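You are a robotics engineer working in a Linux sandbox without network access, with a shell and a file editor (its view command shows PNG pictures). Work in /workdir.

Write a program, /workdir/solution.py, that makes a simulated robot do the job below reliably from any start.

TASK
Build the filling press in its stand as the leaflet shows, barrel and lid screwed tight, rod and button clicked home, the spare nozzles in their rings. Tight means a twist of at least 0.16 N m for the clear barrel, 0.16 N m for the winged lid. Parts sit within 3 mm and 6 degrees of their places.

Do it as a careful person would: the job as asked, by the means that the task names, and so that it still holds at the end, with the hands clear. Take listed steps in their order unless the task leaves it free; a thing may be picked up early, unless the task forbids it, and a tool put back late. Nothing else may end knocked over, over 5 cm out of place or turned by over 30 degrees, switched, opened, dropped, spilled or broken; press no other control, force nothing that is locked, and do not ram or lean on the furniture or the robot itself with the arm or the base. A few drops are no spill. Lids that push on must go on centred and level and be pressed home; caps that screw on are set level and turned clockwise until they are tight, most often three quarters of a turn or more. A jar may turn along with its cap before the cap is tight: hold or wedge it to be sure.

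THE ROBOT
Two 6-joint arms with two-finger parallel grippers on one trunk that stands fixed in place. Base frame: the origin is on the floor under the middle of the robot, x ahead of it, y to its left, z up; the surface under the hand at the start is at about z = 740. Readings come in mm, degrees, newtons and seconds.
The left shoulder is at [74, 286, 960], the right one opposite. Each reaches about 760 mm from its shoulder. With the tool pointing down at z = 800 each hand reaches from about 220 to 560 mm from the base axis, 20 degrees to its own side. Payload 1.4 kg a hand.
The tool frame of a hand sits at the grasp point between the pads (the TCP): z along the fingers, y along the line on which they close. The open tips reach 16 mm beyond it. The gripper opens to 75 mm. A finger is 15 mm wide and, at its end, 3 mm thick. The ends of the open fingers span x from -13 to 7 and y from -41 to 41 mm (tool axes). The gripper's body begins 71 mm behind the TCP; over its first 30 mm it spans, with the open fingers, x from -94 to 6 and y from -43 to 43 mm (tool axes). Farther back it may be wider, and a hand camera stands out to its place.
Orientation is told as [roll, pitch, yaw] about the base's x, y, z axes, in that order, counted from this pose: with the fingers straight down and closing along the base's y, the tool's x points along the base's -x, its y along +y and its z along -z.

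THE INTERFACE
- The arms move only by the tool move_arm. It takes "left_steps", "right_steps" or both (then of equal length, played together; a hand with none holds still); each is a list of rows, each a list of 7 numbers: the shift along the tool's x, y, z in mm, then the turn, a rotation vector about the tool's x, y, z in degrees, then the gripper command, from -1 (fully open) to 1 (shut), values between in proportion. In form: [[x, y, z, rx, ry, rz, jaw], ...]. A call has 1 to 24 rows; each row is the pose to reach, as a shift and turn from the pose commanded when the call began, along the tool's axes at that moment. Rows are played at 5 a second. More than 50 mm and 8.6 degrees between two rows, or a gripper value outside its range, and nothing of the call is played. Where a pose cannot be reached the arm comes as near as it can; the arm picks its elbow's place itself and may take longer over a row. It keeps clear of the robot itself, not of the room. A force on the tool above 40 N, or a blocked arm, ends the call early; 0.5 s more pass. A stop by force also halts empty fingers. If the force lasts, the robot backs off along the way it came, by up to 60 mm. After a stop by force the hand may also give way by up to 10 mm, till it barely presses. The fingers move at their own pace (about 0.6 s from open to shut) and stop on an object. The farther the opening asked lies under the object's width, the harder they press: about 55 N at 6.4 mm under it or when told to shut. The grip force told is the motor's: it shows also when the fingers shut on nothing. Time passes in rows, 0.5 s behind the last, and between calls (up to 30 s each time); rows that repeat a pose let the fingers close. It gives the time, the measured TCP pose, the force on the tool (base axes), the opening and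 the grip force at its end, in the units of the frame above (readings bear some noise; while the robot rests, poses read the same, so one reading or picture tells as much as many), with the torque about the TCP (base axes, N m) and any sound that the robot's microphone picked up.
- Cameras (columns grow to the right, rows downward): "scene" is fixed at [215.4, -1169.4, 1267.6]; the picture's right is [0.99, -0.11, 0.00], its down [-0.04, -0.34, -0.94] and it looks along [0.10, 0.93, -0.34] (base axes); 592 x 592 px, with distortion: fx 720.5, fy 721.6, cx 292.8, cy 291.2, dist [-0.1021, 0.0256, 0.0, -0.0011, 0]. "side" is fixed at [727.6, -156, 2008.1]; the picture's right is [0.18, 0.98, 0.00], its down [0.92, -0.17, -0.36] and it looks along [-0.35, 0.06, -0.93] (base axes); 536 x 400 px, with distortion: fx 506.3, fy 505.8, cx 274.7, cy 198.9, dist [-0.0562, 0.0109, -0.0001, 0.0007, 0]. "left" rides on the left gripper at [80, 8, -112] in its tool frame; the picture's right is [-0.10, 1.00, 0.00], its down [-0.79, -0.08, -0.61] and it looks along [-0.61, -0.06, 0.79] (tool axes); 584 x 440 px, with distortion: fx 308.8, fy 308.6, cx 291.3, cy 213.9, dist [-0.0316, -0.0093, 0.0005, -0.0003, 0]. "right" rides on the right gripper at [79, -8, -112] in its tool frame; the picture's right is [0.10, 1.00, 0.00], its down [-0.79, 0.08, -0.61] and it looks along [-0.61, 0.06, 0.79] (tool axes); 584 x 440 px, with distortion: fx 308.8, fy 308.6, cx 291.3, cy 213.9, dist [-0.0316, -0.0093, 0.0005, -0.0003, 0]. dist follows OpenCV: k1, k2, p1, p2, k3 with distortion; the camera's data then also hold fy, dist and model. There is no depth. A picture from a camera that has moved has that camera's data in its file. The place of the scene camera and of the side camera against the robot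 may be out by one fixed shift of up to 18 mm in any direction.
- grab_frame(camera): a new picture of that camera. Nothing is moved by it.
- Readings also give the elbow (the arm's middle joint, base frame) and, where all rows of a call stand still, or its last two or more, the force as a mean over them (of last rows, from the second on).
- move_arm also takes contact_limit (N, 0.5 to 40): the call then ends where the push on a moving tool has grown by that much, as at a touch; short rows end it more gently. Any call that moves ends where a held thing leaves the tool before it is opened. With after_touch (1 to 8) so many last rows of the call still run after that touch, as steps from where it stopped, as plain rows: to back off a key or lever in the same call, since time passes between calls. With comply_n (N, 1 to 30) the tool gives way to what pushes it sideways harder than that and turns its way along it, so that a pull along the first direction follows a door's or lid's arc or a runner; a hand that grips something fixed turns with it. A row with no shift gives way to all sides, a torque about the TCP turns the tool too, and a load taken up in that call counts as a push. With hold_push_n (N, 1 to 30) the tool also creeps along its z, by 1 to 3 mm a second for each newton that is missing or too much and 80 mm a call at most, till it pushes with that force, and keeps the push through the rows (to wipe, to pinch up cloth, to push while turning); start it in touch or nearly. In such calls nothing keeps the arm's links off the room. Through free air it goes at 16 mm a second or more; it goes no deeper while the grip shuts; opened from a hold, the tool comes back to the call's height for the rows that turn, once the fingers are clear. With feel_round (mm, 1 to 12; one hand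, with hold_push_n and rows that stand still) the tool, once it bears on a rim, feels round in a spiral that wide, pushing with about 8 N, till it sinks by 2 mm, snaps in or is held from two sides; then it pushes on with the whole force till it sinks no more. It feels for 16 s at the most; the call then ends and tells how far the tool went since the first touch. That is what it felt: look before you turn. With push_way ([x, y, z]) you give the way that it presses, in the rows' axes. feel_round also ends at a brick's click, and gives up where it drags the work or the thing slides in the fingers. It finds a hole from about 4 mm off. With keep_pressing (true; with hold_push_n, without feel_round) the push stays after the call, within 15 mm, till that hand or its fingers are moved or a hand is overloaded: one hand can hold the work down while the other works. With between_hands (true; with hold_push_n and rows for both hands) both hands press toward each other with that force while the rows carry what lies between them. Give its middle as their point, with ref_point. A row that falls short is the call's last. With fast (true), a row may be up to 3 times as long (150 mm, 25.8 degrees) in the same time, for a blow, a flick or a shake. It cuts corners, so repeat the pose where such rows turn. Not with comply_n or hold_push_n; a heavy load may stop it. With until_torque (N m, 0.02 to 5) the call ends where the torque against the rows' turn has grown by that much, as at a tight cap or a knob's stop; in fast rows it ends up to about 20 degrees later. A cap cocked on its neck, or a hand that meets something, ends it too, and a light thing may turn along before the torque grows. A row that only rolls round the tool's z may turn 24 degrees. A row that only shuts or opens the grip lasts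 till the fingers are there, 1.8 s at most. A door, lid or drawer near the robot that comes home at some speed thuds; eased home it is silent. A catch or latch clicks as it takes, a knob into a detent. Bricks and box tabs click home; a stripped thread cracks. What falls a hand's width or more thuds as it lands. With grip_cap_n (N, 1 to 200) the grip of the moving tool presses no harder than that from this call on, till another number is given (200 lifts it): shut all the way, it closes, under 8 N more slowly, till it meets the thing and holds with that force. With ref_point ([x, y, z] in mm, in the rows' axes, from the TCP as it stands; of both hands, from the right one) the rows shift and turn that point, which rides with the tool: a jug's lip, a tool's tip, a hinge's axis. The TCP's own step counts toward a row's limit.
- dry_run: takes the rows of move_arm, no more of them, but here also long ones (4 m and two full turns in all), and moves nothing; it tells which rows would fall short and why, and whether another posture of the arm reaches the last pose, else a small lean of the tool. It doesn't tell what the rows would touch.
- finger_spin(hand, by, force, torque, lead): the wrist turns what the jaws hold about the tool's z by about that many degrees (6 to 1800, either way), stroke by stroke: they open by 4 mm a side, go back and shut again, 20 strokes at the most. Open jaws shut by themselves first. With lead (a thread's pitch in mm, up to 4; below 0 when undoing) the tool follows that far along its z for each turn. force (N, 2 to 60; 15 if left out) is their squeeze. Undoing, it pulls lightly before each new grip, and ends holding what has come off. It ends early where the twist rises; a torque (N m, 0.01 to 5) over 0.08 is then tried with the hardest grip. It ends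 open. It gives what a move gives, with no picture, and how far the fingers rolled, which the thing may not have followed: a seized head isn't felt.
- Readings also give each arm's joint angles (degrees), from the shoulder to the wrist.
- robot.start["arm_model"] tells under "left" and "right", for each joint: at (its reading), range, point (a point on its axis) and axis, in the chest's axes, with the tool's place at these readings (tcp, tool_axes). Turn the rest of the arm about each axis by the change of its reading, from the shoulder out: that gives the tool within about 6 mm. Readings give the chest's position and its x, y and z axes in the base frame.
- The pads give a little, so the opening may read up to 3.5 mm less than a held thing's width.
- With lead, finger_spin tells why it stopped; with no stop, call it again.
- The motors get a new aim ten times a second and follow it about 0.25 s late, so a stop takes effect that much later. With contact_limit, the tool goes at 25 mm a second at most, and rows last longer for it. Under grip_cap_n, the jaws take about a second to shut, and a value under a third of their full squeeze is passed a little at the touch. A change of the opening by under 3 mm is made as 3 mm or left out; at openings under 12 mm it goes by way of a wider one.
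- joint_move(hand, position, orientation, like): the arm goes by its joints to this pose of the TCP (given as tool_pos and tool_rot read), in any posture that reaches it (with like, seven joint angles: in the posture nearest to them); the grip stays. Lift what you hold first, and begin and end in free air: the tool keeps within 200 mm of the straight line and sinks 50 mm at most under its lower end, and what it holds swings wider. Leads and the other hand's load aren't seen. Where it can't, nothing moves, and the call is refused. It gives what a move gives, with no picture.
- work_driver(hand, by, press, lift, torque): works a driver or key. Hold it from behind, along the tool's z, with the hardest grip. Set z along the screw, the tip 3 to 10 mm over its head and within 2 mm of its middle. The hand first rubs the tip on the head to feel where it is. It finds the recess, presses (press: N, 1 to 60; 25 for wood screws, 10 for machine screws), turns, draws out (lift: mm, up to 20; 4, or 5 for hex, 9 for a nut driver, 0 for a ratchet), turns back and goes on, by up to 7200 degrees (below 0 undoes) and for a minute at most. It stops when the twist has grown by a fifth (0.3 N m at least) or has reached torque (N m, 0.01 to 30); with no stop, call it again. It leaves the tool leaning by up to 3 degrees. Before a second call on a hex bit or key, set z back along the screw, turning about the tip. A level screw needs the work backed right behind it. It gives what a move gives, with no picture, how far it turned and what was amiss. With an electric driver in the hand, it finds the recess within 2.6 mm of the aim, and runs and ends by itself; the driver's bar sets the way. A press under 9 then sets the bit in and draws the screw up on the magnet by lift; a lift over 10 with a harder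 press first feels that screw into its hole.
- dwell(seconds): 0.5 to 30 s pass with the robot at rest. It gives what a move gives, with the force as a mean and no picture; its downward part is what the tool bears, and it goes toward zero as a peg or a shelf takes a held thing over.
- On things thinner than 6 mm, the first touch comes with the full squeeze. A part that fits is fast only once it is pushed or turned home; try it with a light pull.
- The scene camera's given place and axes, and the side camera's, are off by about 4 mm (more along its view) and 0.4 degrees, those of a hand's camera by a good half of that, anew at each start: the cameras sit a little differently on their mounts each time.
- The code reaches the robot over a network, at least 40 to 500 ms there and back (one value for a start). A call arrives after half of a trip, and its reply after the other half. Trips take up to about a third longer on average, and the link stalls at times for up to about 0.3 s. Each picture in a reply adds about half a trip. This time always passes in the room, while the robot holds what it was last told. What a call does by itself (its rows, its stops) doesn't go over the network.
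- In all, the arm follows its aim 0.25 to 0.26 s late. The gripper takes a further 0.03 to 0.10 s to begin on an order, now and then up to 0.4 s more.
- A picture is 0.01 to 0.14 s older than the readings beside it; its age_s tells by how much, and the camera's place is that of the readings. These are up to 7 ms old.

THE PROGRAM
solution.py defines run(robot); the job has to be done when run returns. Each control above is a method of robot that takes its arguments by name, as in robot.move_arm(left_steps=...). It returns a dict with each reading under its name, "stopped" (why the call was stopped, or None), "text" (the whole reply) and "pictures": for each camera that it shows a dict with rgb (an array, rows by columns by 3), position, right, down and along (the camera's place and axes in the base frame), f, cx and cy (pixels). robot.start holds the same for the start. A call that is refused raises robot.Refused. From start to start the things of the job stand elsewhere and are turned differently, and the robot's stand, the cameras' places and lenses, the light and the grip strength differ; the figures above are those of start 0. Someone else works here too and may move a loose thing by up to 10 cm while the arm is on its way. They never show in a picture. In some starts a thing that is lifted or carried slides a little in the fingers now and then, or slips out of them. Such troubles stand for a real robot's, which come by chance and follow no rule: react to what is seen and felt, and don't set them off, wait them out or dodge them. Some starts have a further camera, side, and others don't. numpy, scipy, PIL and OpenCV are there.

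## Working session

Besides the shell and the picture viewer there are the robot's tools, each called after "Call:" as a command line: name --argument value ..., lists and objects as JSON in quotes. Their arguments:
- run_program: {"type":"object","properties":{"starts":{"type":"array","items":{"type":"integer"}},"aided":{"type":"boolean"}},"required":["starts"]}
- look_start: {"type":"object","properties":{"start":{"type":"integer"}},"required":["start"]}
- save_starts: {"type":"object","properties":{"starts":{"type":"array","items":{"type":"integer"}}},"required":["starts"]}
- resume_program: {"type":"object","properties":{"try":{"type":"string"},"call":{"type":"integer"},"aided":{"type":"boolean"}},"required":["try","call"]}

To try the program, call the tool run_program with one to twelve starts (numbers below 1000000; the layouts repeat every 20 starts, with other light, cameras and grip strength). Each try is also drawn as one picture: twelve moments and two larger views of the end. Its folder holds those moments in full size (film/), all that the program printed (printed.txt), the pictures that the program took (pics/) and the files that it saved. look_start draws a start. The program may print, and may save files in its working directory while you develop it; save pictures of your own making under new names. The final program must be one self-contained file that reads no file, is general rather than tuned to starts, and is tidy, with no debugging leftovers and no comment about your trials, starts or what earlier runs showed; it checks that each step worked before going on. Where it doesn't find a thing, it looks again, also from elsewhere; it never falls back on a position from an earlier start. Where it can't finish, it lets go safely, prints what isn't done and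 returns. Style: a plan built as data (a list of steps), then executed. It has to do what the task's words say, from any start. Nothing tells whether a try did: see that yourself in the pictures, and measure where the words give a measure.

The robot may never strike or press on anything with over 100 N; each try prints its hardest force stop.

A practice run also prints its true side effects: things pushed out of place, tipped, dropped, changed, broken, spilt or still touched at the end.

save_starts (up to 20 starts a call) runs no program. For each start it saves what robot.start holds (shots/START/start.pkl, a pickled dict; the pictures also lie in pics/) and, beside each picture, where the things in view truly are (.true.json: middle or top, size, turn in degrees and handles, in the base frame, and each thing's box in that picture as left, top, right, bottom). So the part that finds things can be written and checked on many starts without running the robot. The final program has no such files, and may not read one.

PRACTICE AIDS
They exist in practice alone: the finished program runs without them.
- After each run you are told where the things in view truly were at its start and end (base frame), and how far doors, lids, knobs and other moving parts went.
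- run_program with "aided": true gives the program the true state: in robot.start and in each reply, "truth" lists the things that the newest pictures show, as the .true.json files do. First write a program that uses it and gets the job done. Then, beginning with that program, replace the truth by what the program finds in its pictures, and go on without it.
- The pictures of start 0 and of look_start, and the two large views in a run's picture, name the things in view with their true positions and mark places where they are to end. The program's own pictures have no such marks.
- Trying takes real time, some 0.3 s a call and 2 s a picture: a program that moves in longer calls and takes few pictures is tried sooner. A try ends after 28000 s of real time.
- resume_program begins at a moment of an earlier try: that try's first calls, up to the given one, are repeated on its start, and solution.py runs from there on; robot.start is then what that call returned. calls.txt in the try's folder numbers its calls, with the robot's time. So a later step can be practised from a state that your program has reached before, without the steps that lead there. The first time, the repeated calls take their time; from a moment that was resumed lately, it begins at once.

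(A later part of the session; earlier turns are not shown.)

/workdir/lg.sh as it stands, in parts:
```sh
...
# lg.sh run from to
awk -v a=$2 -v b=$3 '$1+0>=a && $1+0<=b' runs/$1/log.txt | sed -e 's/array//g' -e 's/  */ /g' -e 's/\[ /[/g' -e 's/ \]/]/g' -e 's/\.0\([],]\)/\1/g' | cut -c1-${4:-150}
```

```bash
cd /workdir && cat src/g_space.py
```

```text
# ---------------------------------------------------------------- keeping clear, and choosing grasps

GRIP_POINT = np.array([1.0, 0, 10])  # where a held part's axis passes between the pads
FINGERTIP = np.array([1.0, 0, 15])
FINGER_BALLS = np.array([(x, r, z, r) for z, r, xs in ((13.5, 1.8, (-3.5, 1, 5.5)), (5, 2.6, (-8, -2, 4.5)), (-8, 4, (-17, -7, 3)),
                                                       (-22, 6.5, (-26, -12, 1)), (-38, 10, (-35, -18, -2)), (-55, 13, (-45, -24, -4)))
                         for x in xs])
BODY_BALLS = np.array([(x, y, -84, 23) for x in (-76, -44, -12) for y in (-28, 0, 28)] +
                      [(-44, 0, -120, 45), (-44, 0, -166, 48), (20, 0, -115, 18), (50, 0, -115, 18), (80, 0, -112, 28)])
TRUNK = [box((-300, 168), (-600, 600), (0, 872)),
         *[prism([(arm_base(side) + turn_z(a)[:, 0] * 72)[:2] for a in range(15, 360, 30)], 0, 1000) for side in SIDES]]
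OTHER_ARM = {side: box((0, 420), (-s * 330, -s * 700), (960, 1400)) for side, s in SIDES.items()}
TILTS = (-75, -60, -45, -30, -15, 0, 8, 15, 22, 30, 37, 45, 52, 60, 70, 90)
REGRASP_EFFORT = 2.0
DRAG = 80.0
JOINT_RESERVE, JOINT_SPARE = np.array([8, 8, 2, 1.5, 9, 3]), np.array([4, 4, 18, 5, 6, 4])


def stack(poses):
    return Pose([p.pos for p in poses], [p.rot for p in poses])


def column(points):
    """The room that the points take up, down to below the table."""
    return Hull(np.r_[points, points * [1, 1, 0]])


def hand_balls(opening, load=None):
    """Rows of centre and radius, in the tool's frame, that cover the hand and what it holds."""
    balls = [BODY_BALLS, *[(FINGER_BALLS + [0, opening / 2, 0, 0]) * [1, s, 1, 1] for s in (-1, 1)]]
    if load:
        corners, middle = load.thing.shape.corners, load.thing.shape.centre[2]
        points = np.concatenate([corners + (middle - corners[:, 2:]) * Z * k for k in (0, 0.35, 0.7)])
        balls.append(np.c_[load.pose(points), np.zeros(len(points))])
    return np.concatenate(balls)


def clearance(tools, balls, obstacles, fingertips_low=False, floor=TABLE):
    """For each of a stack of tool poses, the least distance from the obstacles and the floor."""
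    points = tools.pos[:, None] + balls[:, :3] @ tools.rot.transpose(0, 2, 1)
    gaps = points[..., 2] - floor + np.where(fingertips_low & (balls[:, 2] > -10), 30, 0)
    low, high = points.min((0, 1)) - 70, points.max((0, 1)) + 70
    for hull in obstacles:
        if (hull.corners.max(0) > low).all() and (hull.corners.min(0) < high).all():
            gaps = np.minimum(gaps, hull.distance(points))
    return (gaps - balls[:, 3]).min(1)


def reach_effort(arm, tools, spare):
    """How awkward each of a stack of tool poses is for the joints; infinite out of reach."""
    q = inverse(arm.side, tools) - arm.calibration.joint_error(arm.side, np.array([0, 35, 70, 50, 90, 0.0]))
    margins = joint_margins(q)
    effort = 3 * np.exp(-np.maximum(margins, 0) / 6).sum(-1) + ((q[..., 4] - 90) / 50) ** 2 + (q[..., 5] / 120) ** 2
    effort += 8 * spare * np.clip(1 - (margins - JOINT_RESERVE) / JOINT_SPARE, 0, 1).sum(-1)
    return np.where((margins > JOINT_RESERVE).all(-1), effort, np.inf)


def pose_effort(arm, tools, rise, balls, obstacles, spare, least_gap):
    """The same with the way up from each pose, and with how near the hand comes to the obstacles."""
    effort = np.maximum(reach_effort(arm, tools, spare), reach_effort(arm, tools.shifted(Z * rise), spare))
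    within = np.isfinite(effort)
    if within.any():
        tools = Pose(tools.pos[within], tools.rot[within])
        gap, from_trunk = clearance(tools, balls, obstacles, fingertips_low=True), clearance(tools, balls, TRUNK, floor=0)
        effort[within] += np.where(gap > least_gap, 5 * np.exp(-gap.clip(least_gap) / 5) + 4 * np.exp(-abs(from_trunk) / 12), np.inf)
    return effort


def route(arm, goal, obstacles):
    """Joint angles to pass through on a clear way to the goal, over the things and if need be nearer to the shoulder."""
    balls = hand_balls(arm.width, arm.load)

    def gaps(qs):
        return clearance(stack([arm.calibration.tool(arm.side, q) for q in qs]), balls, obstacles)

    def retreats(q):
        tool = arm.calibration.tool(arm.side, q)
        inward = unit((arm_base(arm.side) - tool.pos) * [1, 1, 0])
        options = [arm.reading_for(tool.shifted(Z * up + inward * back)) for up in (40, 80, 130, 180) for back in (0, 0.5 * up, -0.4 * up)]
        options += [q - [0, angle, 0, 0, 0, 0] for angle in (6, 12, 20, 30)]
        return [q, *np.clip(options, JOINT_MIN + 3, JOINT_MAX - 3)]

    def clear(first, last, *least):
        way = [first, *arm.between(first, last, 15)]
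        return (gaps(way) > np.linspace(*least, len(way))).all()

    for wanted in (25.0, 10.0, 5.0):
        ends = []
        for q, gap in zip((arm.q, goal), gaps([arm.q, goal])):
            least = min(gap - 3, wanted)
            ends.append([via for via in retreats(q) if gaps([via])[0] > wanted and clear(q, via, least, least)])
        pairs = sorted(itertools.product(*ends), key=lambda p: length(p[0] - arm.q) + length(p[1] - p[0]) + length(goal - p[1]))
        for first, last in pairs:
            if clear(first, last, wanted - 3, wanted - 3):
                return [first, last, goal]
    raise Trouble(f"the {arm.side} arm finds no clear way")


def grasp_pose(hold, spin, tilt):
    """The tool's pose on a part."""
    axes = tool_axes(spin, tilt)
    below = -min((axes @ (np.array([x, 0, 15.0]) - GRIP_POINT))[2] for x in (-5, 7))
    return Pose(Z * hold.fingertips, turn_x(180 * hold.from_below)) * Pose(Z * below - axes @ GRIP_POINT, axes)


@functools.cache
def grasp_poses(hold, spins):
    return stack([grasp_pose(hold, spin, tilt) for tilt in TILTS for spin in spins])


def upright(pose):
    return pose.axis[2] > 0.9


def end_for_end(shape, pose):
    return pose * Pose(Z * shape.high[2], turn_y(180))


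def resting(shape, yaw, lean, point=np.zeros(3)):
    """The pose in which the shape touches the table, its middle over the point and its axis leaning toward the yaw."""
    rot = turn_z(yaw) @ turn_y(lean)
    return Pose([*(point - rot @ shape.centre)[:2], TABLE - (shape.corners @ rot[2]).min()], rot)


def settled(thing, pose):
    """The nearest pose in which the thing rests on the table."""
    lean = min(thing.leans, key=lambda lean: abs(angle_between(pose.axis, Z) - lean))
    yaw = bearing(pose.axis) if lean % 180 else pose.yaw + lean
    return resting(thing.shape, yaw, lean, pose(thing.shape.centre))


@dataclass
class Load:
    thing: Thing
    hold: Hold
    pose: Pose     # in the tool's frame
    gripped: Pose  # the same as the fingers took it, or after it last slid


@dataclass
class Site:
    """Where a part is taken from or brought to."""
    pose: Pose
    rise: float = 50.0    # how far the hand comes and goes straight up
    touching: tuple = ()  # things that the fingers may come close to
    play: float = 20.0    # how much wider than the part the fingers open
    lean_effort: float = 0.5
    turn_step: int = 360  # the part may come there turned by any multiple of this
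    swing: int = 0        # how far the hand must be able to turn it there, either way
    askew_effort: float = 0.0  # for any turn but a half or a whole one

    def opening(self, hold):
        return min(hold.width + min(self.play, hold.play), OPEN)

    @property
    def turns(self):
        return np.arange(0, 360, self.turn_step)

    def weigh(self, efforts):
        """For each of the turns, which run along the last axis: the greatest effort within the swing about it."""
        steps = self.swing // self.turn_step
        return np.max([np.roll(efforts, k, -1) for k in range(-steps, steps + 1)], 0) + self.askew_effort * (self.turns % 180 > 0)


@dataclass
class Grasp:
    arm: Arm
    hold: Hold
    pose: Pose  # of the tool, in the part's frame
    site: Site

    @property
    def tool(self):
        return self.site.pose * self.pose

    @property
    def rise(self):
        return max(self.site.rise, self.hold.rise)

    @property
    def opening(self):
        return self.site.opening(self.hold)


def placings(load, site):
    """The tool poses that have the load at the site."""
    turns = site.turns if upright(site.pose) else [-bearing(load.pose.rot[1, [1, 0]] * [1, -1]) + half for half in (0, 180)]
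    return [site.pose * Pose(rot=turn_z(turn)) * load.pose.inverse for turn in turns]


def nearest_placing(arm, site):
    return min(placings(arm.load, site), key=lambda tool: length(tool.step_to(arm.tool)[3:]))


class Space:
    """What stands on the table, and how the hands get at it."""

    def __init__(self, things, arms):
        self.things, self.arms, self.rooms = things, arms, {}
        self.leaflets, self.known_table = [], None
        self.failures = []  # the grasps that did not work
        self.beyond = box((0, 1000), (-1000, 1000), (0, TABLE + 120))

    def note_table(self):
        """The table is known wherever a thing of the kit has stood. To the left of that, other people's things may stand."""
        points = [t.pose(t.shape.corners) for t in self.things.values() if t.pose]
        self.known_table = column(np.concatenate(points + ([self.known_table.corners] if self.known_table else [])))
        self.beyond = box((0, 1000), (self.known_table.corners[:, 1].max() + 45, 1000), (0, TABLE + 110))

    def room(self, thing):
        if self.rooms.get(thing, [None])[0] is not thing.pose:
            self.rooms[thing] = thing.pose, [column(thing.pose(solid.corners)) for solid in thing.shape.solids]
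        return self.rooms[thing][1]

    def obstacles(self, arm=None, without=()):
        hulls = [*TRUNK, self.beyond, *self.leaflets] + [h for t in self.things.values() if t.pose and t not in without for h in self.room(t)]
        return hulls + [OTHER_ARM[arm.side]] if arm else hulls

    def efforts(self, arm, thing, hold, tools, site, spare=True):
        """How awkward each of a stack of tool poses at the site is; spare leaves room for what a closer look may change."""
        balls, obstacles = hand_balls(site.opening(hold)), self.obstacles(arm, (thing, *site.touching))
        effort = pose_effort(arm, tools, max(site.rise, hold.rise), balls, obstacles, spare, -1.5 if hold.loose else 2.0 * spare)
        lean = np.degrees(np.arccos(np.clip(-tools.rot[:, 2, 2], -1, 1)))
        blind = bool(site.touching) & (tools.rot[:, 2, 0] > 0.2)  # leaning this way, the load hides its hole from the camera
        failed = sum((np.linalg.norm(tools.pos - grasp.tool.pos, axis=1) < 40) & ((tools.rot * grasp.tool.rot).sum((1, 2)) > 2.75)
                     for grasp in self.failures if grasp.arm is arm)
        return effort + site.lean_effort * (lean / 30) ** 2 + hold.effort + 4 * blind + 3 * failed

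    def grasps(self, thing, site):
        """For each arm, hold and tilt: the least effort of such a grasp at the site, and that grasp."""
        efforts, grasps = [], []
        for arm, hold in itertools.product(self.arms.values(), thing.holds):
            spins = hold.spins if abs(site.pose.axis[2]) > 0.9 else (0, 180)
            turned, index = np.unique(np.add.outer(spins, site.turns).ravel() % 360, return_inverse=True)
            effort = self.efforts(arm, thing, hold, site.pose * grasp_poses(hold, tuple(turned)), site).reshape(len(TILTS), -1)
            effort = site.weigh(effort[:, index.reshape(len(spins), -1)]).min(2)
            poses = grasp_poses(hold, spins)
            efforts += list(effort.min(1) + (0 if spins[0] in hold.spins else np.inf))
            grasps += [Grasp(arm, hold, Pose(poses.pos[k], poses.rot[k]), site)
                       for k in effort.argmin(1) + np.arange(len(TILTS)) * len(spins)]
        return np.array(efforts), grasps

    def free_spots(self, thing):
        """Points where the table is known to be there and bare, with room for the thing."""
        points = grid(400, 25) + [450, 0, TABLE]
        points = points[self.known_table.distance(points - Z * 50) < -10]
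        gaps = np.min([hull.distance(points - Z * 50) for hull in self.obstacles(without=[thing])], 0)
        spots = []
        for k in np.argsort(-gaps)[:(gaps > thing.shape.high[0] + 18).sum()]:
            if all(length(points[k] - spot) > 55 for spot, _ in spots):
                spots.append((points[k], gaps[k]))
        return spots

    def waysides(self, thing):
        """Sites where the thing can be put down for a new grasp, upright or lying."""
        sites = []
        for k, (spot, gap) in enumerate(self.free_spots(thing)):
            if thing.stands_well:
                sites.append(Site(resting(thing.shape, 37 * k, 0, spot), turn_step=thing.period or 15))
            if thing.lies_well and gap > thing.shape.radius + 10:
                sites += [Site(resting(thing.shape, 37 * k + yaw, thing.lying_lean, spot)) for yaw in (0, 120, 240)]
        return sites

    def next_carry(self, thing, goal):
        """The grasp and the destination of the first carry on the easiest way to the goal, if there is a way."""
        ends = [thing.pose] if thing.top_known else [thing.pose, end_for_end(thing.shape, thing.pose)]
        takes = [self.grasps(thing, Site(pose)) for pose in ends]
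        take = np.array([efforts for efforts, _ in takes])
        sites, leave = [goal], self.grasps(thing, goal)[0][None]
        onward = leave
        if (take + leave).min() > leave.min() + REGRASP_EFFORT:
            sites += self.waysides(thing)
            leave = np.array([self.grasps(thing, site)[0] for site in sites])
            for _ in range(2):
                remaining = (leave + onward.min(0)).min(1) + REGRASP_EFFORT
                onward = leave + np.r_[0, remaining[1:]][:, None]
        total = take + onward.min(0)
        if np.isinf(total.min()):
            return None, None
        end, kind = np.unravel_index(total.argmin(), total.shape)
        return takes[end][1][kind], sites[onward[:, kind].argmin()]

    def placing(self, arm, site):
        """The best tool pose that has the arm's load at the site, and its effort."""
        tools = placings(arm.load, site)
        efforts = site.weigh(self.efforts(arm, arm.load.thing, arm.load.hold, stack(tools), site, spare=False))
        return tools[efforts.argmin()], efforts.min()

    def best_stroke(self, thing, site, turn, firm):
        """The grasp in which a seated part can best be given a clockwise turn; firm asks for its first hold."""
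        spins, best = tuple(range(0, 360, 15)), (0, None)
        steps = int(np.sign(turn)) * np.arange(min(int(abs(turn) / 15) + 2, 14))
        for arm, hold in itertools.product(self.arms.values(), thing.holds):
            efforts = self.efforts(arm, thing, hold, site.pose * grasp_poses(hold, spins), site).reshape(len(TILTS), -1)
            for (tilt, effort), spin in itertools.product(zip(TILTS, efforts), hold.spins):
                ahead = effort[(spin // 15 - steps) % len(spins)]
                ahead = ahead[np.cumprod(np.isfinite(ahead)) > 0]
                merit = (1 / (6 + ahead[1:] + 100 * firm * hold.effort)).sum() * (1 if arm.parked else 1.3)
                if merit > best[0] and tilt >= 0 and not hold.from_below:
                    best = merit, Grasp(arm, hold, grasp_pose(hold, spin, tilt), site)
        return best[1]

    # ------------------------------------------------------------ parts that no proper grasp suits

    def loose_grasps(self, thing):
        """Pinches in any heading, the easiest first; a part that cannot be taken lying is pinched so that the hand can tip it up."""
        corners, middle = thing.pose(thing.shape.corners), thing.pose(thing.shape.centre)
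        options = []
        for arm, heading, bank in itertools.product(self.arms.values(), range(0, 360, 15), (0, -10, 10, -20, 20)):
            way = turn_z(heading)[:, 1]
            across = (corners - middle) @ way
            hold = Hold(round(np.ptp(across)), round(max(middle[2] - TABLE - 10, 4)), play=14, loose=True)
            if hold.width < OPEN - 10:
                raised = TABLE + abs(np.radians(bank)) * (hold.width + hold.play) / 2
                foot = Pose([*(middle + way * (across.max() + across.min()) / 2)[:2], raised], turn_z(heading) @ turn_x(bank))
                tools = foot * grasp_poses(hold, (0,))
                efforts = self.efforts(arm, thing, hold, tools, Site(foot, lean_effort=0.1)) + (hold.width + abs(bank)) / 3
                if not thing.lies_well:
                    efforts += [min(angle_between(rotation(way * (tilt - end)) @ thing.pose.axis, Z) for end in range(-55, 56, 22)) / 3
                                for tilt in TILTS]
                options += [(effort, Grasp(arm, hold, thing.pose.inverse * Pose(pos, rot), Site(thing.pose)))
                            for effort, pos, rot in zip(efforts, tools.pos, tools.rot) if np.isfinite(effort)]
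        return [grasp for _, grasp in sorted(options, key=lambda option: option[0])]

    def letting_down(self, arm):
        """The tool pose, if any, that has the load just over a free spot and as nearly as can be upright, or lying if it lies well."""
        thing, held = arm.load.thing, arm.load.pose
        axes = np.array([tool_axes(heading, tilt) for tilt in range(-75, 76, 5) for heading in range(0, 360, 30)])
        amiss = abs(np.degrees(np.arccos(np.clip(axes[:, 2] @ held.axis, -1, 1))) - (thing.lying_lean if thing.lies_well else 0))
        feet = np.c_[(axes @ held(thing.shape.centre))[:, :2], (axes[:, 2] @ held(thing.shape.corners).T).min(1)]
        best = np.inf, None
        for (spot, gap), drop in itertools.product(self.free_spots(thing)[:8], (2, 10, 18)):
            tools = Pose(spot + Z * drop - feet, axes)
            efforts = self.efforts(arm, thing, arm.load.hold, tools, Site(Pose(spot), lean_effort=0.3), spare=False)
            efforts += amiss / (12 if thing.lies_well else 3) + drop / 4 + 200 / gap
            if efforts.min() < best[0]:
                best = efforts.min(), Pose(tools.pos[efforts.argmin()], axes[efforts.argmin()])
        return best[1]

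    def best_drag(self, thing):
        """The arm, the pose in which its shut fingertips rest on the part, and the shift that draws it to a better place."""
        corners, middle = thing.pose(thing.shape.corners), thing.pose(thing.shape.centre)
        others, best = self.obstacles(without=[thing]), (np.inf, None)
        axes = np.array([tool_axes(heading, tilt) @ turn_z(roll) for heading in range(0, 360, 10)
                         for tilt in range(0, 66, 5) for roll in (-90, 0, 90)])
        for arm, heading in itertools.product(self.arms.values(), range(0, 360, 20)):
            way = turn_z(heading)[:, 0]
            gaps = [min(hull.distance(corners + way * far).min() for hull in others) for far in np.linspace(0, DRAG, 6)]
            end = middle + way * DRAG
            if min(gaps) < min(gaps[0], 8) - 1 or self.known_table.distance(end * [1, 1, 0] + Z * (TABLE - 50)) > 0:
                continue
            point = np.r_[(middle + way * 0.6 * thing.shape.high[1])[:2], corners[:, 2].max()]
            tools = Pose(point - axes @ FINGERTIP, axes)
            efforts = np.maximum(*(self.efforts(arm, thing, Hold(0, 0, play=0), tools.shifted(way * far), Site(thing.pose, 35))
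                                   for far in (0, DRAG)))
            efforts += abs(length((end - arm_base(arm.side))[:2]) - 400) / 5 - min(gaps[-1], 50) / 5
            if efforts.min() < best[0]:
                best = efforts.min(), (arm, Pose(tools.pos[efforts.argmin()], axes[efforts.argmin()]), way * DRAG)
        return best[1]
```

```bash
cd /workdir && cat src/e_calibration.py; cat surv.py dev.py showv.py t36.py t37.py; ls runs | tail -12; du -sh runs; df -h . | tail -1
```

```text
# ---------------------------------------------------------------- where the arms truly are

def features(view):
    """Rays (as slopes) and descriptors of the distinct points that the gripper does not cover."""
    sift = cv2.SIFT_create(1200, contrastThreshold=0.02, enable_precise_upscale=True)
    points, codes = sift.detectAndCompute(cv2.cvtColor(view.rgb, cv2.COLOR_RGB2GRAY), view.uncovered())
    if len(points) < 10:
        return np.zeros((0, 2)), np.zeros((0, 128))
    return view.straightened([p.pt for p in points]), np.sqrt(codes / codes.sum(1, keepdims=True))


def matching_features(first, second, first_features, second_features):
    """Pairs of feature numbers that show the same point in both views."""
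    (slopes1, codes1), (slopes2, codes2) = first_features, second_features
    if min(len(codes1), len(codes2)) == 0:
        return []
    apart = np.sqrt(np.maximum(2 - 2 * codes1 @ codes2.T, 0))
    nearest = apart.argmin(1)
    clear = apart.min(1) < 0.75 * np.partition(apart, 1, axis=1)[:, 1]
    a = np.nonzero(clear & (apart.argmin(0)[nearest] == np.arange(len(nearest))))[0]
    b = nearest[a]
    rays1, rays2 = (unit(np.c_[s, np.ones(len(s))]) @ v.camera.rot.T for s, v in ((slopes1[a], first), (slopes2[b], second)))
    plausible = abs((unit(np.cross(rays1, first.camera.pos - second.camera.pos)) * rays2).sum(1)) < 0.25
    a, b = a[plausible], b[plausible]
    if len(a) < 12:
        return []
    agree = cv2.findEssentialMat(slopes1[a], slopes2[b], np.eye(3), cv2.USAC_MAGSAC, 0.999, 1 / first.focal[0])[1]
    if agree is None or agree.sum() < 12:
        return []
    return list(zip(a[agree.ravel() > 0], b[agree.ravel() > 0]))


def feature_tracks(views):
    """Points seen in three views or more: for each sighting the view's number, the point's and the ray's slopes."""
    found = [features(view) for view in views]
    owner = np.concatenate([np.full(len(f[0]), i) for i, f in enumerate(found)])
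    starts = np.searchsorted(owner, np.arange(len(views)))
    links = np.array([(starts[i] + a, starts[j] + b) for i, j in itertools.combinations(range(len(views)), 2)
                      for a, b in matching_features(views[i], views[j], found[i], found[j])], int).reshape(-1, 2)
    track = connected_components(coo_matrix((np.ones(len(links)), links.T), (len(owner),) * 2), directed=False)[1]
    sizes = np.bincount(track)
    different = np.bincount(np.unique(np.c_[track, owner], axis=0)[:, 0])
    kept = ((sizes >= 3) & (sizes == different))[track]
    return owner[kept], np.unique(track[kept], return_inverse=True)[1], np.concatenate([f[0] for f in found])[kept]


def summed(values, index, count):
    total = np.zeros((count, *values.shape[1:]))
    np.add.at(total, index, values)
    return total


@dataclass
class Landmark:
    """A thing at rest on the table, and how it was seen: view, pose in the camera's frame, information."""
    pose: Pose
    sightings: list


class Calibration:
    """For each arm: six joint offsets, the sag of four joints per N m, the camera's shift and turn on its mount."""
    USUAL = np.r_[np.zeros(6), 0.045, 0.04, 0.45, 0.85, np.zeros(6)]
    LEEWAY = np.r_[1, 1, 1, 3, 3, 3, 0.03, 0.06, 0.2, 0.4, 2.5, 2.5, 2.5, 0.25, 0.25, 0.25]
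    JITTER = 0.08
    ON_TABLE = np.array([50, 50, 0.4, 0.2, 0.2, 20])

    def __init__(self, start):
        self.mounts, self.landmarks = {}, []
        for side in SIDES:
            picture = start["pictures"][side]
            axes = Rotation.from_matrix(np.array([picture["right"], picture["down"], picture["along"]]).T).as_matrix()
            self.mounts[side] = read_pose(start, side).inverse * Pose(picture["position"], axes)
        self.values = self.prior = np.tile(self.USUAL, 2)
        self.information = np.diag(np.tile(self.LEEWAY, 2) ** -2)

    def span(self, side):
        first = list(SIDES).index(side) * len(self.USUAL)
        return slice(first, first + len(self.USUAL))

    def sag(self, side):
        return np.r_[0, self.values[self.span(side)][6:10], 0]

    def joint_error(self, side, q):
        return self.values[self.span(side)][:6] + self.sag(side) * weight_torques(side, q)

    def tool(self, side, q):
        return forward(side, q + self.joint_error(side, q))

    def mount(self, side):
        return self.mounts[side].moved(self.values[self.span(side)][10:])

    def reading_for(self, side, tool):
        """The joint readings at which the tool truly has this pose."""
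        q = true = inverse(side, tool)
        for _ in range(3):
            q = true - self.joint_error(side, q)
        return q

    def camera(self, side, q, jitter=0.0):
        """The camera's pose and how it changes with the joints and with the calibration's values."""
        tool, points, axes = arm_chain(side, q + self.joint_error(side, q) + jitter)
        camera = tool * self.mount(side)
        by_joint = np.r_[np.radians(np.cross(axes, camera.pos - points)).T, axes.T]
        by_value = np.zeros((6, len(self.values)))
        by_value[:, self.span(side)] = np.c_[by_joint, (by_joint * weight_torques(side, q))[:, 1:5], block_diag(tool.rot, tool.rot)]
        return camera, by_joint, by_value

    def update(self, views):
        for view in views:
            view.move_to(self.camera(view.side, view.q, view.jitter)[0])

    def adjust_to_pictures(self, views):
        """Bundle adjustment on points that several views share. Gives those of the points that are well fixed."""
        seen_in, point, slopes = feature_tracks(views)
        if len(point) == 0:
            return np.zeros((0, 3))
        count, points_count, size, focal = len(views), point.max() + 1, len(self.values), views[0].focal[0]
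        jitter, points = np.zeros((count, 6)), None
        stiffness = block_diag(self.information, np.eye(6 * count) / self.JITTER ** 2)
        for tolerance in np.r_[np.geomspace(40, 0.6, 11), 0.6, 0.6]:
            cameras, by_joint, by_value = zip(*[self.camera(v.side, v.q, j) for v, j in zip(views, jitter)])
            eyes, axes = np.array([c.pos for c in cameras])[seen_in], np.array([c.rot for c in cameras])[seen_in]
            if points is None or tolerance > 5:
                rays = unit(np.einsum("nij,nj->ni", axes, np.c_[slopes, np.ones(len(slopes))]))
                across = np.eye(3) - rays[:, :, None] * rays[:, None] * 0.9999
                pulls = np.einsum("nij,nj->ni", across, eyes + 500 * rays)
                points = np.linalg.solve(summed(across, point, points_count), summed(pulls, point, points_count)[..., None])[..., 0]
            sight = points[point] - eyes
            local = np.einsum("nji,nj->ni", axes, sight)
            depth = np.maximum(local[:, 2:], 80)
            miss = (local[:, :2] / depth - slopes) * focal
            error = np.linalg.norm(miss, axis=1)
            weight = (local[:, 2] > 80) / (0.4 * np.sqrt(1 + (error / tolerance) ** 2))
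            lens = np.concatenate([np.broadcast_to(np.eye(2), (len(depth), 2, 2)), -(local[:, :2] / depth)[..., None]], 2)
            by_point = lens @ axes.transpose(0, 2, 1) * (focal * weight / depth[:, 0])[:, None, None]
            by_camera = np.concatenate([-by_point, np.radians(by_point @ cross_matrix(sight))], 2)
            miss = (miss * weight[:, None])[..., None]
            point_rows, camera_rows = by_point.transpose(0, 2, 1), by_camera.transpose(0, 2, 1)
            point_inverse = np.linalg.inv(summed(point_rows @ by_point, point, points_count) + 1e-5 * np.eye(3))
            point_slope = summed(point_rows @ miss, point, points_count)
            coupling = np.zeros((count, 6, points_count, 3))
            coupling[seen_in, :, point] = camera_rows @ by_point
            coupling = coupling.reshape(6 * count, points_count, 3)
            reduced = (coupling.transpose(1, 0, 2) @ point_inverse).transpose(1, 0, 2).reshape(6 * count, -1)
            coupling = coupling.reshape(6 * count, -1)
            normal = block_diag(*summed(camera_rows @ by_camera, seen_in, count)) - reduced @ coupling.T
            slope = summed(camera_rows @ miss, seen_in, count).ravel() - reduced @ point_slope.ravel()
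            chain = np.c_[np.concatenate(by_value), block_diag(*by_joint)]
            normal = chain.T @ normal @ chain + stiffness
            step = -np.linalg.solve(normal, chain.T @ slope + stiffness @ np.r_[self.values - self.prior, jitter.ravel()])
            self.values, jitter = self.values + step[:size], jitter + step[size:].reshape(-1, 6)
            points = points - (point_inverse @ (point_slope + (coupling.T @ (chain @ step)).reshape(-1, 3, 1)))[..., 0]
        self.prior, self.information = self.values, np.linalg.inv(np.linalg.inv(normal)[:size, :size])
        for view, own in zip(views, jitter):
            view.jitter = own
        self.update(views)
        agreeing = np.bincount(point, error < 1)
        return points[(agreeing >= 3) & (agreeing == np.bincount(point)) & (np.trace(point_inverse, axis1=1, axis2=2) < 6 ** 2)]

    def add_landmark(self, shape, rest, seen, views):
        """Notes how each of the views shows a thing that truly has the pose rest and seems to have the pose seen."""
        fits = [fit_shape(shape, seen, [view], (3, 3, 3, 0.5, 0.5, 2), reach=3) for view in views]
        sightings = [(view.side, view.q, view.camera.inverse * fit.pose, fit.information)
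                     for view, fit in zip(views, fits) if fit.match > 0.6 and fit.count > 40]
        self.landmarks.append(Landmark(rest, sightings))
        return self.landmarks[-1]

    def adjust_to_landmarks(self):
        size = len(self.values)
        poses = [mark.pose for mark in self.landmarks]
        stiffness = block_diag(self.information, *[np.diag(self.ON_TABLE ** -2.0)] * len(poses))
        for tolerance in (100, 30, 12, 12):
            away = np.concatenate([self.values - self.prior] + [m.pose.step_to(p) for m, p in zip(self.landmarks, poses)])
            normal, slope = stiffness.copy(), stiffness @ away
            for k, mark in enumerate(self.landmarks):
                for side, q, relative, information in mark.sightings:
                    camera, by_joint, by_value = self.camera(side, q)
                    seen, lever = camera * relative, np.eye(6)
                    lever[:3, 3:] = -np.radians(cross_matrix(seen.pos - camera.pos))
                    shaken, depth = lever @ by_joint * self.JITTER, np.r_[seen.pos - camera.pos, 0, 0, 0] * 0.004
                    noise = shaken @ shaken.T + np.outer(depth, depth) + np.diag([0.05, 0.05, 0.05, 0.1, 0.1, 0.1])
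                    weight = information @ np.linalg.inv(np.eye(6) + noise @ information)
                    miss = poses[k].step_to(seen)
                    weight /= 1 + miss @ weight @ miss / tolerance
                    rows = np.zeros((6, len(slope)))
                    rows[:, :size], rows[:, size + 6 * k:size + 6 * k + 6] = lever @ by_value, -np.eye(6)
                    normal += rows.T @ weight @ rows
                    slope += rows.T @ weight @ miss
            step = -np.linalg.solve(normal, slope)
            self.values = self.values + step[:size]
            poses = [pose.moved(own) for pose, own in zip(poses, step[size:].reshape(-1, 6))]
        for mark, pose in zip(self.landmarks, poses):
            shift = mark.pose.step_to(pose)
            mark.pose = mark.pose.moved(shift * [1, 1, 0, 0, 0, 1])


from dev import *
import json,time
NAMES={'press stand':'stand','drying block':'block','nozzle ring':'ring','clear barrel':'barrel','plunger rod':'rod','winged lid':'lid','thumb button':'button','piston':'piston','green nozzle':'green nozzle','pink nozzle':'pink nozzle','yellow nozzle':'yellow nozzle'}
def rawsurvey(d):
    if os.path.exists(d+'/log.pkl'):
        start,log=pickle.load(open(d+'/log.pkl','rb')); T={}
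        for r in [start]+[g for *_,g in log]:
            for t in r.get('truth',[]): T[NAMES.get(t['name'],t['name'])]=t
        R=[(s,inverse(s,read_pose(o,s)),g['pictures'][s]) for s,aim,o1,o,g in log]
    else: R,start,T=pickle.load(open(d+'/survey.pkl','rb'))
    if not T:
        for f in glob.glob(f"shots/{int(d.split('start')[1])%20}/pics/*.true.json"):
            j=json.load(open(f)); j=j.get('things',j) if isinstance(j,dict) else j
            for t in j: T[NAMES.get(t['name'],t['name'])]=t
    cal=Calibration(start)
    return cal,[View(p,s,q,cal.camera(s,q)[0],gripper_shapes(cal.tool(s,q),75)) for s,q,p in R],T
def loadsurvey(d):
    cal,V,T=rawsurvey(d); f=d+'/cal2.pkl'
    if os.path.exists(f):
        cal.values,cal.information,cams,pts=pickle.load(open(f,'rb')); cal.prior=cal.values
        for v,c in zip(V,cams): v.move_to(Pose(*c))
    else:
        pts=cal.adjust_to_pictures(V); pickle.dump((cal.values,cal.information,[(v.camera.pos,v.camera.rot) for v in V],pts),open(f,'wb'))
    return cal,V,T,pts
def tmid(t): return np.array(t['centre'],float)+(turn_z(t['yaw'])@[10,0,0] if 'stand' in t['name'] else 0)
DIRS=[f'runs/012_start{k}' for k in range(10)]+['runs/015_start0','runs/020_start1','runs/020_start5']
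def lying(shape,lean):
    p=Pose(rot=turn_y(lean)); pts=p(np.concatenate([s.corners for s in shape.solids])); c=p(shape.centre)
    return p.shifted([-c[0],-c[1],TABLE-pts[:,2].min()])
def yaws(p,period,step): return [p.turned_about(Z*0,turn_z(a)) for a in np.arange(0,period,step)]
def unpack(p):
    side,q,cam,bl,pic,png=p; pic=dict(pic,rgb=cv2.imdecode(png,1))
    return View(pic,side,q,Pose(*cam),[(s,Pose(*p)) for s,p in zip([PALM,FINGERS[-1],FINGERS[1]],bl)])
def loads(run,call):
    V,start,T=pickle.load(open(f'runs/{run}/s{call}.pkl','rb')); return [unpack(v) for v in V],start,T
def crop(v,point,r=45,size=300):
    c=v.project(point); k=r*v.focal[0]/length(v.camera.pos-point)
    im=cv2.getRectSubPix(v.rgb,(int(2*k),int(2*k)),tuple(c.tolist()))[...,::-1]
    return cv2.rotate(cv2.resize((255*(im/255.)**.7).astype(np.uint8),(size,size),interpolation=cv2.INTER_CUBIC),cv2.ROTATE_180)
import glob,pickle,os,sys
_src=''.join(open(f).read() for f in sorted(glob.glob('/workdir/src/[a-y]_*.py')))
exec(compile(_src,'sol','exec'))
from montage import montage
np.set_printoptions(linewidth=200,suppress=True,precision=2)
def overlay(view,items,scale=3,pad=25,flip=True,gamma=0.7,crop=True):
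    pts=[view.project(p(shown_edges(s,p,view,[i for i in items if i[0] is not s or i[1] is not p])[:,:3])) for s,p in items]
    a=np.concatenate(pts) if crop else np.zeros((0,2))
    if len(a): lo=np.maximum(a.min(0)-pad,0).astype(int); hi=np.minimum(a.max(0)+pad,view.size).astype(int)
    else: lo=np.zeros(2,int); hi=view.size
    im=view.rgb[lo[1]:hi[1],lo[0]:hi[0],::-1]; im=(255*(im/255.)**gamma).astype(np.uint8)
    im=cv2.resize(im,None,fx=scale,fy=scale,interpolation=cv2.INTER_CUBIC)
    for k,P in enumerate(pts):
        for u in P:
            c=tuple(np.round(((u-lo)+.5)*scale-.5).astype(int).tolist()); cv2.circle(im,c,1 if scale>=3 else 0,[(255,0,0),(255,255,0),(255,0,255),(0,255,255)][k%4],-1)
    return cv2.rotate(im,cv2.ROTATE_180) if flip else im
def fitto(im,w,h):
    s=min(w/im.shape[1],h/im.shape[0]); return cv2.resize(im,None,fx=s,fy=s,interpolation=cv2.INTER_AREA)
from dev import *
def loadv(f):
    tag,side,q,cam,bl,pic,png,items,truth=pickle.load(open(f,'rb'))
    pic['rgb']=cv2.imdecode(png,1); v=View(pic,side,q,Pose(*cam),[(s,Pose(*p)) for s,p in zip([PALM,FINGERS[-1],FINGERS[1]],bl)])
    return v,[(globals()[n],Pose(p,r)) for n,p,r in items],truth
if __name__=='__main__':
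    d=sys.argv[1]; full=sys.argv[2]=='f'; ims=[]
    for k in sys.argv[3:]:
        for f in sorted(glob.glob(f'runs/{d}/v{k}*.pkl' if '_' in k else f'runs/{d}/v{k}_*.pkl'))[:1]:
            v,items,_=loadv(f); im=fitto(overlay(v,items,scale=2 if full else 3,crop=not full,pad=30),440 if full else 330,330)
            c=np.zeros((330,440 if full else 330,3),np.uint8); c[:im.shape[0],:im.shape[1]]=im[:330,:c.shape[1]]; cv2.putText(c,os.path.basename(f)[:-4],(3,12),0,.45,(255,255,255)); ims.append(c)
    n=3 if full else 4
    while len(ims)%n and len(ims)>n: ims.append(ims[0]*0)
    cv2.imwrite('v/s.png',np.vstack([np.hstack(ims[i:i+n]) for i in range(0,len(ims),n)]))
from showv import *
import dev
def make(span,thr=1.8):
    def contrast(self,pixels,normals,offsets):
        points = pixels[:, None] + normals[:, None] * offsets[None, :, None]
        across, along = 0.75 * normals[:, None], normals[:, None, ::-1] * [1, -1]
        change = sum(self.sample(self.tone, points + across + k * along) - self.sample(self.tone, points - across + k * along) for k in span)
        return np.linalg.norm(change, axis=2) / (1.5*np.sqrt(3*len(span)) * self.sample(self.grain, pixels[:, None]))*1.8/thr
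    return contrast
spans=[make((-1.2,0,1.2)),make(np.arange(-3,3.1,1.5),2.0),make(np.arange(-6,6.1,1.5),2.0),make(np.arange(-6,6.1,1.5),2.5)]
seen=set(); rng=np.random.default_rng(0); rows=[]
for f in sorted(glob.glob('runs/0[34]*/v*_measure_barrel.pkl')):
    if int(f[5:8])<33: continue
    v,items,truth=loadv(f); p=items[0][1]; t=truth['barrel']
    d=length((p(BARREL.centre)-t['centre'])[:2]); key=(f.split('/')[1],tuple((p.pos/15).round()),v.side)
    if key in seen: continue
    seen.add(key); out=[]; fal=[]
    shifts=[turn_z(a)[:,0]*60 for a in (0,90,180,270)]
    for c in spans:
        View.contrast=c
        out.append(search_shape(BARREL,[p],v,(3,3,1.2,.2,.2,3)).match)
        fs=[search_shape(BARREL,[p.shifted(s).turned_about(p(BARREL.centre)+s,turn_z(50))],v,(6,6,2.4,.2,.2,3)) for s in shifts]
        fal.append(max([x.match for x in fs if x.count>100] or [0]))
    rows.append((d<35,*out,*fal))
    if out[0]<0.62 or d>35: print(f[5:-19],round(d),np.array(out),np.array(fal))
R=np.array(rows); T=R[R[:,0]>0]; print(len(T)); 
for q in (0,5,25,50): print(q,np.percentile(T[:,1:5],q,0),'false',np.percentile(R[:,5:],100-q,0))
from t21 import *
import re
def loads(f):
    V,start,T=pickle.load(open(f,'rb'))
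    return [View(dict(pic,rgb=cv2.imdecode(png,1)),side,q,Pose(*cam),[(s,Pose(*p)) for s,p in zip([PALM,FINGERS[-1],FINGERS[1]],bl)]) for side,q,cam,bl,pic,png in V],T
def stats(pose,views):
    ch=[];br=[]
    for v in views:
        e=shown_edges(BARREL,pose,v)
        if len(e)<8: continue
        px,n=v.trace(e,pose); c=[]
        for d in (-8,-4,4,8):
            o,w=v.nearest_edges(px+n*d,n,1.5); c.append(((w>0)&(abs(o)<1)).mean())
        ch.append(np.mean(c))
        m=np.zeros(v.rgb.shape[:2],np.uint8); cv2.fillConvexPoly(m,cv2.convexHull(px.astype(np.int32)),1); b=cv2.dilate(m,np.ones((17,17)))-cv2.dilate(m,np.ones((5,5)))
        g=v.tone.mean(2); br.append((np.median(g[m>0]),np.median(g[b>0])))
    return np.mean(ch),np.median(br,0).round()
if __name__=='__main__':
  for d in sorted(glob.glob('runs/0[34]*_start*')):
    if int(d[5:8])<35 or os.path.exists(d+'/origin') or not os.path.exists(d+'/log.txt'): continue
    calls=[int(c) for c in re.findall(r'(\d+)   locate barrel',open(d+'/log.txt').read())][:2]
    for c in calls:
        if not os.path.exists(f'{d}/st{c}.pkl'): continue
        j=state(d[5:],c); V,T=loads(f'{d}/s{c}.pkl'); t=j.things['barrel']; em=EdgeMap(V); out=[]
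        for p in j.trial_poses(t,em,(-1,0,1)):
            m,p=j.agreement(t,p,V,0.3)
            if m>0.5:
                near=best_views(p(BARREL.centre),V,8); out.append((round(m,2),round(length((p(BARREL.centre)-T['barrel']['centre'])[:2])),round(angle_between(p.axis,Z)),len(near),*stats(p,near)))
        print(d[5:],c,*['%.2f d%d l%d n%d ch%.2f %s |'%o for o in sorted(out,key=lambda o:-o[0])[:4]],flush=True)
044_start4
044_start42
044_start44
045_start33
046_start25
046_start26
046_start27
046_start28
046_start30
046_start31
046_start53
046_start64
6.9G	runs
/dev/vda        252G  8.4G   73G  11% /
```

```bash
cd /workdir && for s in 26 30; do echo == $s; grep -n -E "barrel" runs/046_start$s/log.txt | sed -e 's/array//g' -e 's/  */ /g' | cut -c1-170 | head -24; done; echo; grep -E "TROUBLE" runs/046_start*/log.txt | cut -c1-150
```

```text
== 26
8:75 find barrel [0.68 0.56 0.47] (([568.58, -89.38, 760.55]), 90) ([573.0, -102.0, 760.0], [740.0, 781.0], -17.0, 90)
59:171 ===== screw_tight barrel
60:171 take barrel left tilt -45 70 False [ 613.93 -105.48 760.55] ('relay', ([375., 375., 740.]), np.True_)
61:174 measure barrel 0.48 355 [-0.84 0.38 -1.37 0.1 0.35 -0.27]
62:174 measure barrel 0.48 355 [-0.69 0.34 -1.54 0.1 0.36 -0.26]
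63:193 locate barrel 6
64:193 find barrel [0.74 0.69 0.54] (([567.95, -89.52, 760.55]), 90) ([573.0, -102.0, 760.0], [740.0, 781.0], -17.0, 90)
65:193 take barrel left tilt -45 70 False [ 616.16 -102.76 760.55] ('relay', ([375., 375., 740.]), np.True_)
66:198 measure barrel 0.47 372 [-2.76 -0.86 -0.61 0.05 0.18 -0.76]
67:198 measure barrel 0.47 372 [-2.77 -0.86 -0.6 0.05 0.17 -0.77]
68:217 locate barrel 6
69:217 find barrel [0.73 0.72 0.24] (([ 464.01, -255.49, 760.55]), 89) ([573.0, -102.0, 760.0], [740.0, 781.0], -17.0, 90)
70:217 take barrel right tilt 52 70 False [ 465.17 -305.48 760.55] ('relay', ([400., 75., 740.]), np.True_)
71:220 measure barrel 0.34 372 [ 1.77 2.43 -0.21 -0. 0. -5.27]
72:220 measure barrel 0.34 372 [ 1.63 2.7 -0.75 -0.02 0. -5.19]
73:238 locate barrel 6
74:238 find barrel [0.76 0.55 0.53] (([563.91, -93.38, 760.55]), 90) ([573.0, -102.0, 760.0], [740.0, 781.0], -17.0, 90)
75:238 take barrel left tilt -45 70 False [ 611.82 -107.71 760.55] ('relay', ([375., 375., 740.]), np.True_)
76:243 measure barrel 0.45 372 [ 0.2 2.67 -0.41 0.03 0.12 0.22]
77:243 measure barrel 0.45 372 [ 0.24 2.68 -0.44 0.04 0.12 0.24]
78:262 locate barrel 6
79:262 find barrel [0.79 0.74 0.23] (([ 464.18, -255.88, 760.55]), 90) ([573.0, -102.0, 760.0], [740.0, 781.0], -17.0, 90)
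80:262 take barrel right tilt 52 70 False [ 465.06 -305.87 760.55] ('relay', ([400., 75., 740.]), np.True_)
81:265 measure barrel 0.4 372 [ 2.84 1.41 1.13 0.05 -0. -5.56]
== 30
8:75 find barrel [0.77 0.63 0.54] (([ 504.45, -124.3 , 760.55]), 90) ([512.0, -134.0, 760.0], [740.0, 781.0], 81.0, 90)
60:180 ===== screw_tight barrel
61:180 take barrel right tilt 52 70 False [ 497.63 -174.11 760.55] ('relay', ([400., 50., 740.]), np.True_)
62:184 measure barrel 0.63 372 [ 2.82 1.33 0.62 -0.22 0.03 0.37]
67:199 take barrel left tilt 15 70 False [401.18 50.42 740. ] to goal
68:203 measure barrel 0.87 372 [-1.32 -0.56 1.95 -0.29 0.13 6.1 ]
92:288 TROUBLE the fingers missed the barrel
106:354 check barrel 0.72 330 [ 1.29 0.42 1.68 -0.04 -0.02 1.93]
129:397 ===== turn_over barrel
164:488 ===== screw_tight barrel
165:488 take barrel right tilt -70 30 True [523.68 275.13 840. ] ('relay', ([ 375. , -168.3 , 760.55]), np.False_)
166:493 measure barrel 0.9 209 [-0.19 -1.48 -0.17 -0.04 0.31 6. ]
173:509 take barrel right tilt 52 70 False [ 372.79 -168.78 760.55] ('relay', ([400., 50., 740.]), np.True_)
174:513 measure barrel 0.44 372 [ 1.48 -1.12 0.76 0.18 0.1 -0.41]
175:513 measure barrel 0.44 372 [ 1.47 -1.12 1. 0.18 0.1 -0.45]
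176:531 locate barrel 6
177:531 find barrel [0.75 0.5 0.49] (([ 346.31, -127.28, 760.55]), 90) ([354.0, -134.0, 760.0], [732.0, 789.0], -151.0, 90)
178:531 take barrel right tilt 52 70 False [ 371.26 -170.61 760.55] ('relay', ([400., -25., 740.]), np.True_)
179:535 measure barrel 0.5 372 [ 0.38 0.06 0.27 0.13 0.07 -0.01]
180:535 measure barrel 0.53 372 [0.51 0.06 1.35 0.13 0.08 0.1 ]
181:555 locate barrel 6
182:555 find barrel [0.77 0.56 0.54] (([ 346.91, -127.26, 760.55]), 90) ([354.0, -134.0, 760.0], [732.0, 789.0], -151.0, 90)
183:555 take barrel right tilt 52 70 False [ 370.97 -171.09 760.55] ('relay', ([400., -25., 740.]), np.True_)
184:559 measure barrel 0.45 372 [ 0.13 0.31 -0.27 0.14 0.08 0.77]

runs/046_start25/log.txt:654 TROUBLE the fingers did not get round the lid
runs/046_start26/log.txt:354 TROUBLE the barrel is never where it was seen
runs/046_start27/log.txt:332 TROUBLE the stand was not seen where it had been
runs/046_start27/log.txt:534 TROUBLE the fingers missed the barrel
runs/046_start27/log.txt:922 TROUBLE the fingers did not get round the barrel
runs/046_start28/log.txt:133 TROUBLE the stand was not seen where it had been
runs/046_start28/log.txt:146 TROUBLE the left arm did not get there: stopped in row 7 (left hand): the held thing left the tool; the commanded pose is
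runs/046_start30/log.txt:288 TROUBLE the fingers missed the barrel
runs/046_start30/log.txt:699 TROUBLE the barrel is never where it was seen
runs/046_start31/log.txt:663 TROUBLE the fingers missed the lid
runs/046_start31/log.txt:683 TROUBLE the fingers missed the lid
runs/046_start31/log.txt:700 TROUBLE the fingers missed the lid
runs/046_start31/log.txt:773 TROUBLE the fingers did not get round the lid
runs/046_start64/log.txt:316 TROUBLE the fingers did not get round the barrel
runs/046_start64/log.txt:329 TROUBLE the fingers did not get round the barrel
runs/046_start64/log.txt:346 TROUBLE the right arm did not get there: stopped in row 24 (right hand): the held thing left the tool; the commanded pose
runs/046_start64/log.txt:385 TROUBLE the fingers did not get round the barrel
runs/046_start64/log.txt:857 TROUBLE the left arm did not get there: stopped in row 2 (left hand): the force on the tool passed its limit at 40 N (the
```

```bash
cd /workdir && cat src/b_shapes.py | sed -n 1,175p
```

```text
# ---------------------------------------------------------------- shapes and their edges

EDGE_SPACING = 1.5


def line_points(a, b, spacing=EDGE_SPACING):
    """Points along a line, each with the line's direction."""
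    count = max(1, int(length(b - a) / spacing))
    points = a + (b - a) * ((np.arange(count) + 0.5) / count)[:, None]
    return np.c_[points, np.tile(unit(b - a), (count, 1))]


def circle_points(radius, height, x=0.0):
    a = np.linspace(0, 2 * np.pi, max(12, int(2 * np.pi * radius / EDGE_SPACING)), endpoint=False) + 0.01
    return np.c_[x + radius * np.cos(a), radius * np.sin(a), np.full(len(a), height), -np.sin(a), np.cos(a), 0 * a]


class Lathe:
    """A solid turned about an upright axis; its profile of (radius, height) runs anticlockwise."""
    CELL = 0.1

    def __init__(self, profile, x=0.0):
        self.profile, self.centre = np.array(profile, float), X * x
        self.low = self.profile[:, 1].min() - 1
        cells = (self.profile - [0, self.low]) / self.CELL
        self.section = np.zeros(np.ceil(cells.max(0))[::-1].astype(int) + 10, np.uint8)
        cv2.fillPoly(self.section, [np.round(cells * 16).astype(np.int32)], 1, shift=4)
        self.corners = np.array([turn_z(a) @ [r * 1.02, 0, h] for r, h in self.profile for a in range(0, 360, 30)]) + self.centre

    def contains(self, p):
        r = np.hypot(p[..., 0] - self.centre[0], p[..., 1]) / self.CELL + 0.5
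        h = (p[..., 2] - self.low) / self.CELL + 0.5
        rows, columns = self.section.shape
        return self.section[np.clip(h, 0, rows - 1).astype(int), np.minimum(r, columns - 1).astype(int)] > 0

    def edges(self):
        return np.concatenate([circle_points(r, h, self.centre[0]) for r, h in self.profile if r > 0])

    def outline(self, eye):
        """The lines along which the rising walls turn away from the eye, each with its outward normal."""
        eye, lines = eye - self.centre, []
        for (r0, h0), (r1, h1) in zip(self.profile, np.roll(self.profile, -1, 0)):
            if h1 - h0 < 1 or min(r0, r1) <= 0:
                continue
            slope = (r1 - r0) / (h1 - h0)
            cosine = (r0 + slope * (eye[2] - h0)) / max(length(eye[:2]), 1e-6)
            if abs(cosine) < 1:
                for sign in (-1, 1):
                    out = turn_z(bearing(eye) + sign * np.degrees(np.arccos(cosine)))[:, 0]
                    line = line_points(self.centre + out * r0 + Z * h0, self.centre + out * r1 + Z * h1)
                    lines.append(np.c_[line, np.tile(out, (len(line), 1))])
        return lines


class Tube(Lathe):
    """A clear tube, whose bore shows at the end that is nearer to the eye."""

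    def __init__(self, radius, bore, height):
        super().__init__([(0, 0), (radius, 0), (radius, height), (0, height)])
        self.bore, self.height = bore, height

    def outline(self, eye):
        rim = circle_points(self.bore, self.height * (eye[2] > self.height / 2))
        return [*super().outline(eye), np.c_[rim, np.zeros((len(rim), 3))]]


class Hull:
    """A convex solid."""

    def __init__(self, corners):
        self.corners = np.array(corners, float)
        self.hull = ConvexHull(self.corners)
        self.planes = np.unique(self.hull.equations.round(5), axis=0)

    def contains(self, p):
        return self.distance(p) < 0

    def distance(self, p):
        return (p @ self.planes[:, :3].T + self.planes[:, 3]).max(-1)

    def edges(self):
        hull, lines = self.hull, []
        for i, neighbours in enumerate(hull.neighbors):
            for k, j in enumerate(neighbours):
                if j > i and hull.equations[i, :3] @ hull.equations[j, :3] < 0.99:
                    lines.append(line_points(*self.corners[np.delete(hull.simplices[i], k)]))
        return np.concatenate(lines)

    def outline(self, eye):
        return []


def prism(outline, low, high):
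    return Hull([(x, y, z) for x, y in outline for z in (low, high)])


def box(xs, ys, zs):
    return Hull(list(itertools.product(xs, ys, zs)))


def hexagon(across, x=0.0):
    """Two of its flats face along x."""
    return [turn_z(30 + 60 * k)[:2, 0] * across / np.sqrt(3) + [x, 0] for k in range(6)]


def cylinder(radius, low, high, x=0.0):
    return Lathe([(0, low), (radius, low), (radius, high), (0, high)], x)


class Shape:
    """Solids less holes, with painted marks; it tells which of its edges an eye can see."""
    SIGHT_STEPS = np.r_[0.4, np.arange(1, 16, 1.0), np.arange(16, 60, 2.0), np.arange(60, 130, 4.0)]

    def __init__(self, solids, holes=(), marks=(), clear=False):
        self.solids, self.holes, self.clear = solids, holes, clear
        edges = np.concatenate([s.edges() for s in (*solids, *holes)])
        across = unit(np.cross(edges[:, 3:], [0.37, 0.61, 0.7]))
        angles = np.radians(np.arange(7, 360, 15.0))[:, None, None]
        around = np.cos(angles) * across + np.sin(angles) * np.cross(edges[:, 3:], across)
        inside = self.contains(edges[:, :3] + 0.7 * around)
        share = inside.mean(0)
        outward = -unit((around * inside[..., None]).sum(0))
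        sharp = (share > 0.1) & (share < 0.9) & (abs(share - 0.5) > 0.08)
        painted = [np.c_[mark, np.tile(Z, (len(mark), 1))] for mark in marks]
        self.edges = np.concatenate([np.c_[edges, outward][sharp], *painted])
        self.corners = np.concatenate([solid.corners for solid in solids])
        self.low, self.high = self.edges[:, :3].min(0), self.edges[:, :3].max(0)
        self.centre, self.radius = (self.low + self.high) / 2, length(self.high - self.low) / 2

    def contains(self, p):
        inside = np.any([s.contains(p) for s in self.solids], 0)
        return inside & ~np.any([h.contains(p) for h in self.holes], 0) if self.holes else inside

    def hides(self, points, eye):
        """Which of the points, given in this shape's frame, it covers from the eye."""
        hidden = np.zeros(len(points), bool)
        way = unit(eye - points)
        with np.errstate(divide="ignore", invalid="ignore"):
            a, b = (self.low - 1 - points) / way, (self.high + 1 - points) / way
        enter, leave = np.maximum(np.minimum(a, b).max(1), 0), np.maximum(a, b).min(1)
        crossing = np.nonzero(leave > enter)[0]
        if len(crossing):
            steps = self.SIGHT_STEPS[self.SIGHT_STEPS < (leave - enter)[crossing].max() + 4]
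            samples = points[crossing, None] + way[crossing, None] * (enter[crossing, None] + steps)[..., None]
            hidden[crossing] = self.contains(samples).any(1)
        return hidden

    def visible_edges(self, pose, eye, blockers=()):
        """Rows of point and direction, in this shape's frame; blockers are pairs of shape and pose."""
        own_eye = pose.inverse(eye)
        edges = np.concatenate([self.edges] + [line for s in self.solids for line in s.outline(own_eye)])
        lifted = edges[:, :3] + 0.25 * edges[:, 6:]
        shown = ~self.hides(lifted, own_eye) | self.clear
        for shape, place in blockers:
            shown[shown] = ~shape.hides((place.inverse * pose)(lifted[shown]), place.inverse(eye))
        return edges[shown, :6]


class Group:
    """Shapes that are fixed to one another, as pairs of shape and pose; none of them outweighs the others in a fit."""
    MOST_EDGES = 400

    def __init__(self, members):
        self.members, self.centre = members, np.mean([place(shape.centre) for shape, place in members], 0)

    def visible_edges(self, pose, eye, blockers=()):
        rows = []
        for shape, place in self.members:
            others = [(s, pose * p) for s, p in self.members if p is not place]
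            edges = shape.visible_edges(pose * place, eye, [*blockers, *others])
            edges = edges[::len(edges) // self.MOST_EDGES + 1]
            rows.append(np.c_[place(edges[:, :3]), edges[:, 3:] @ place.rot.T])
        return np.concatenate(rows)
```

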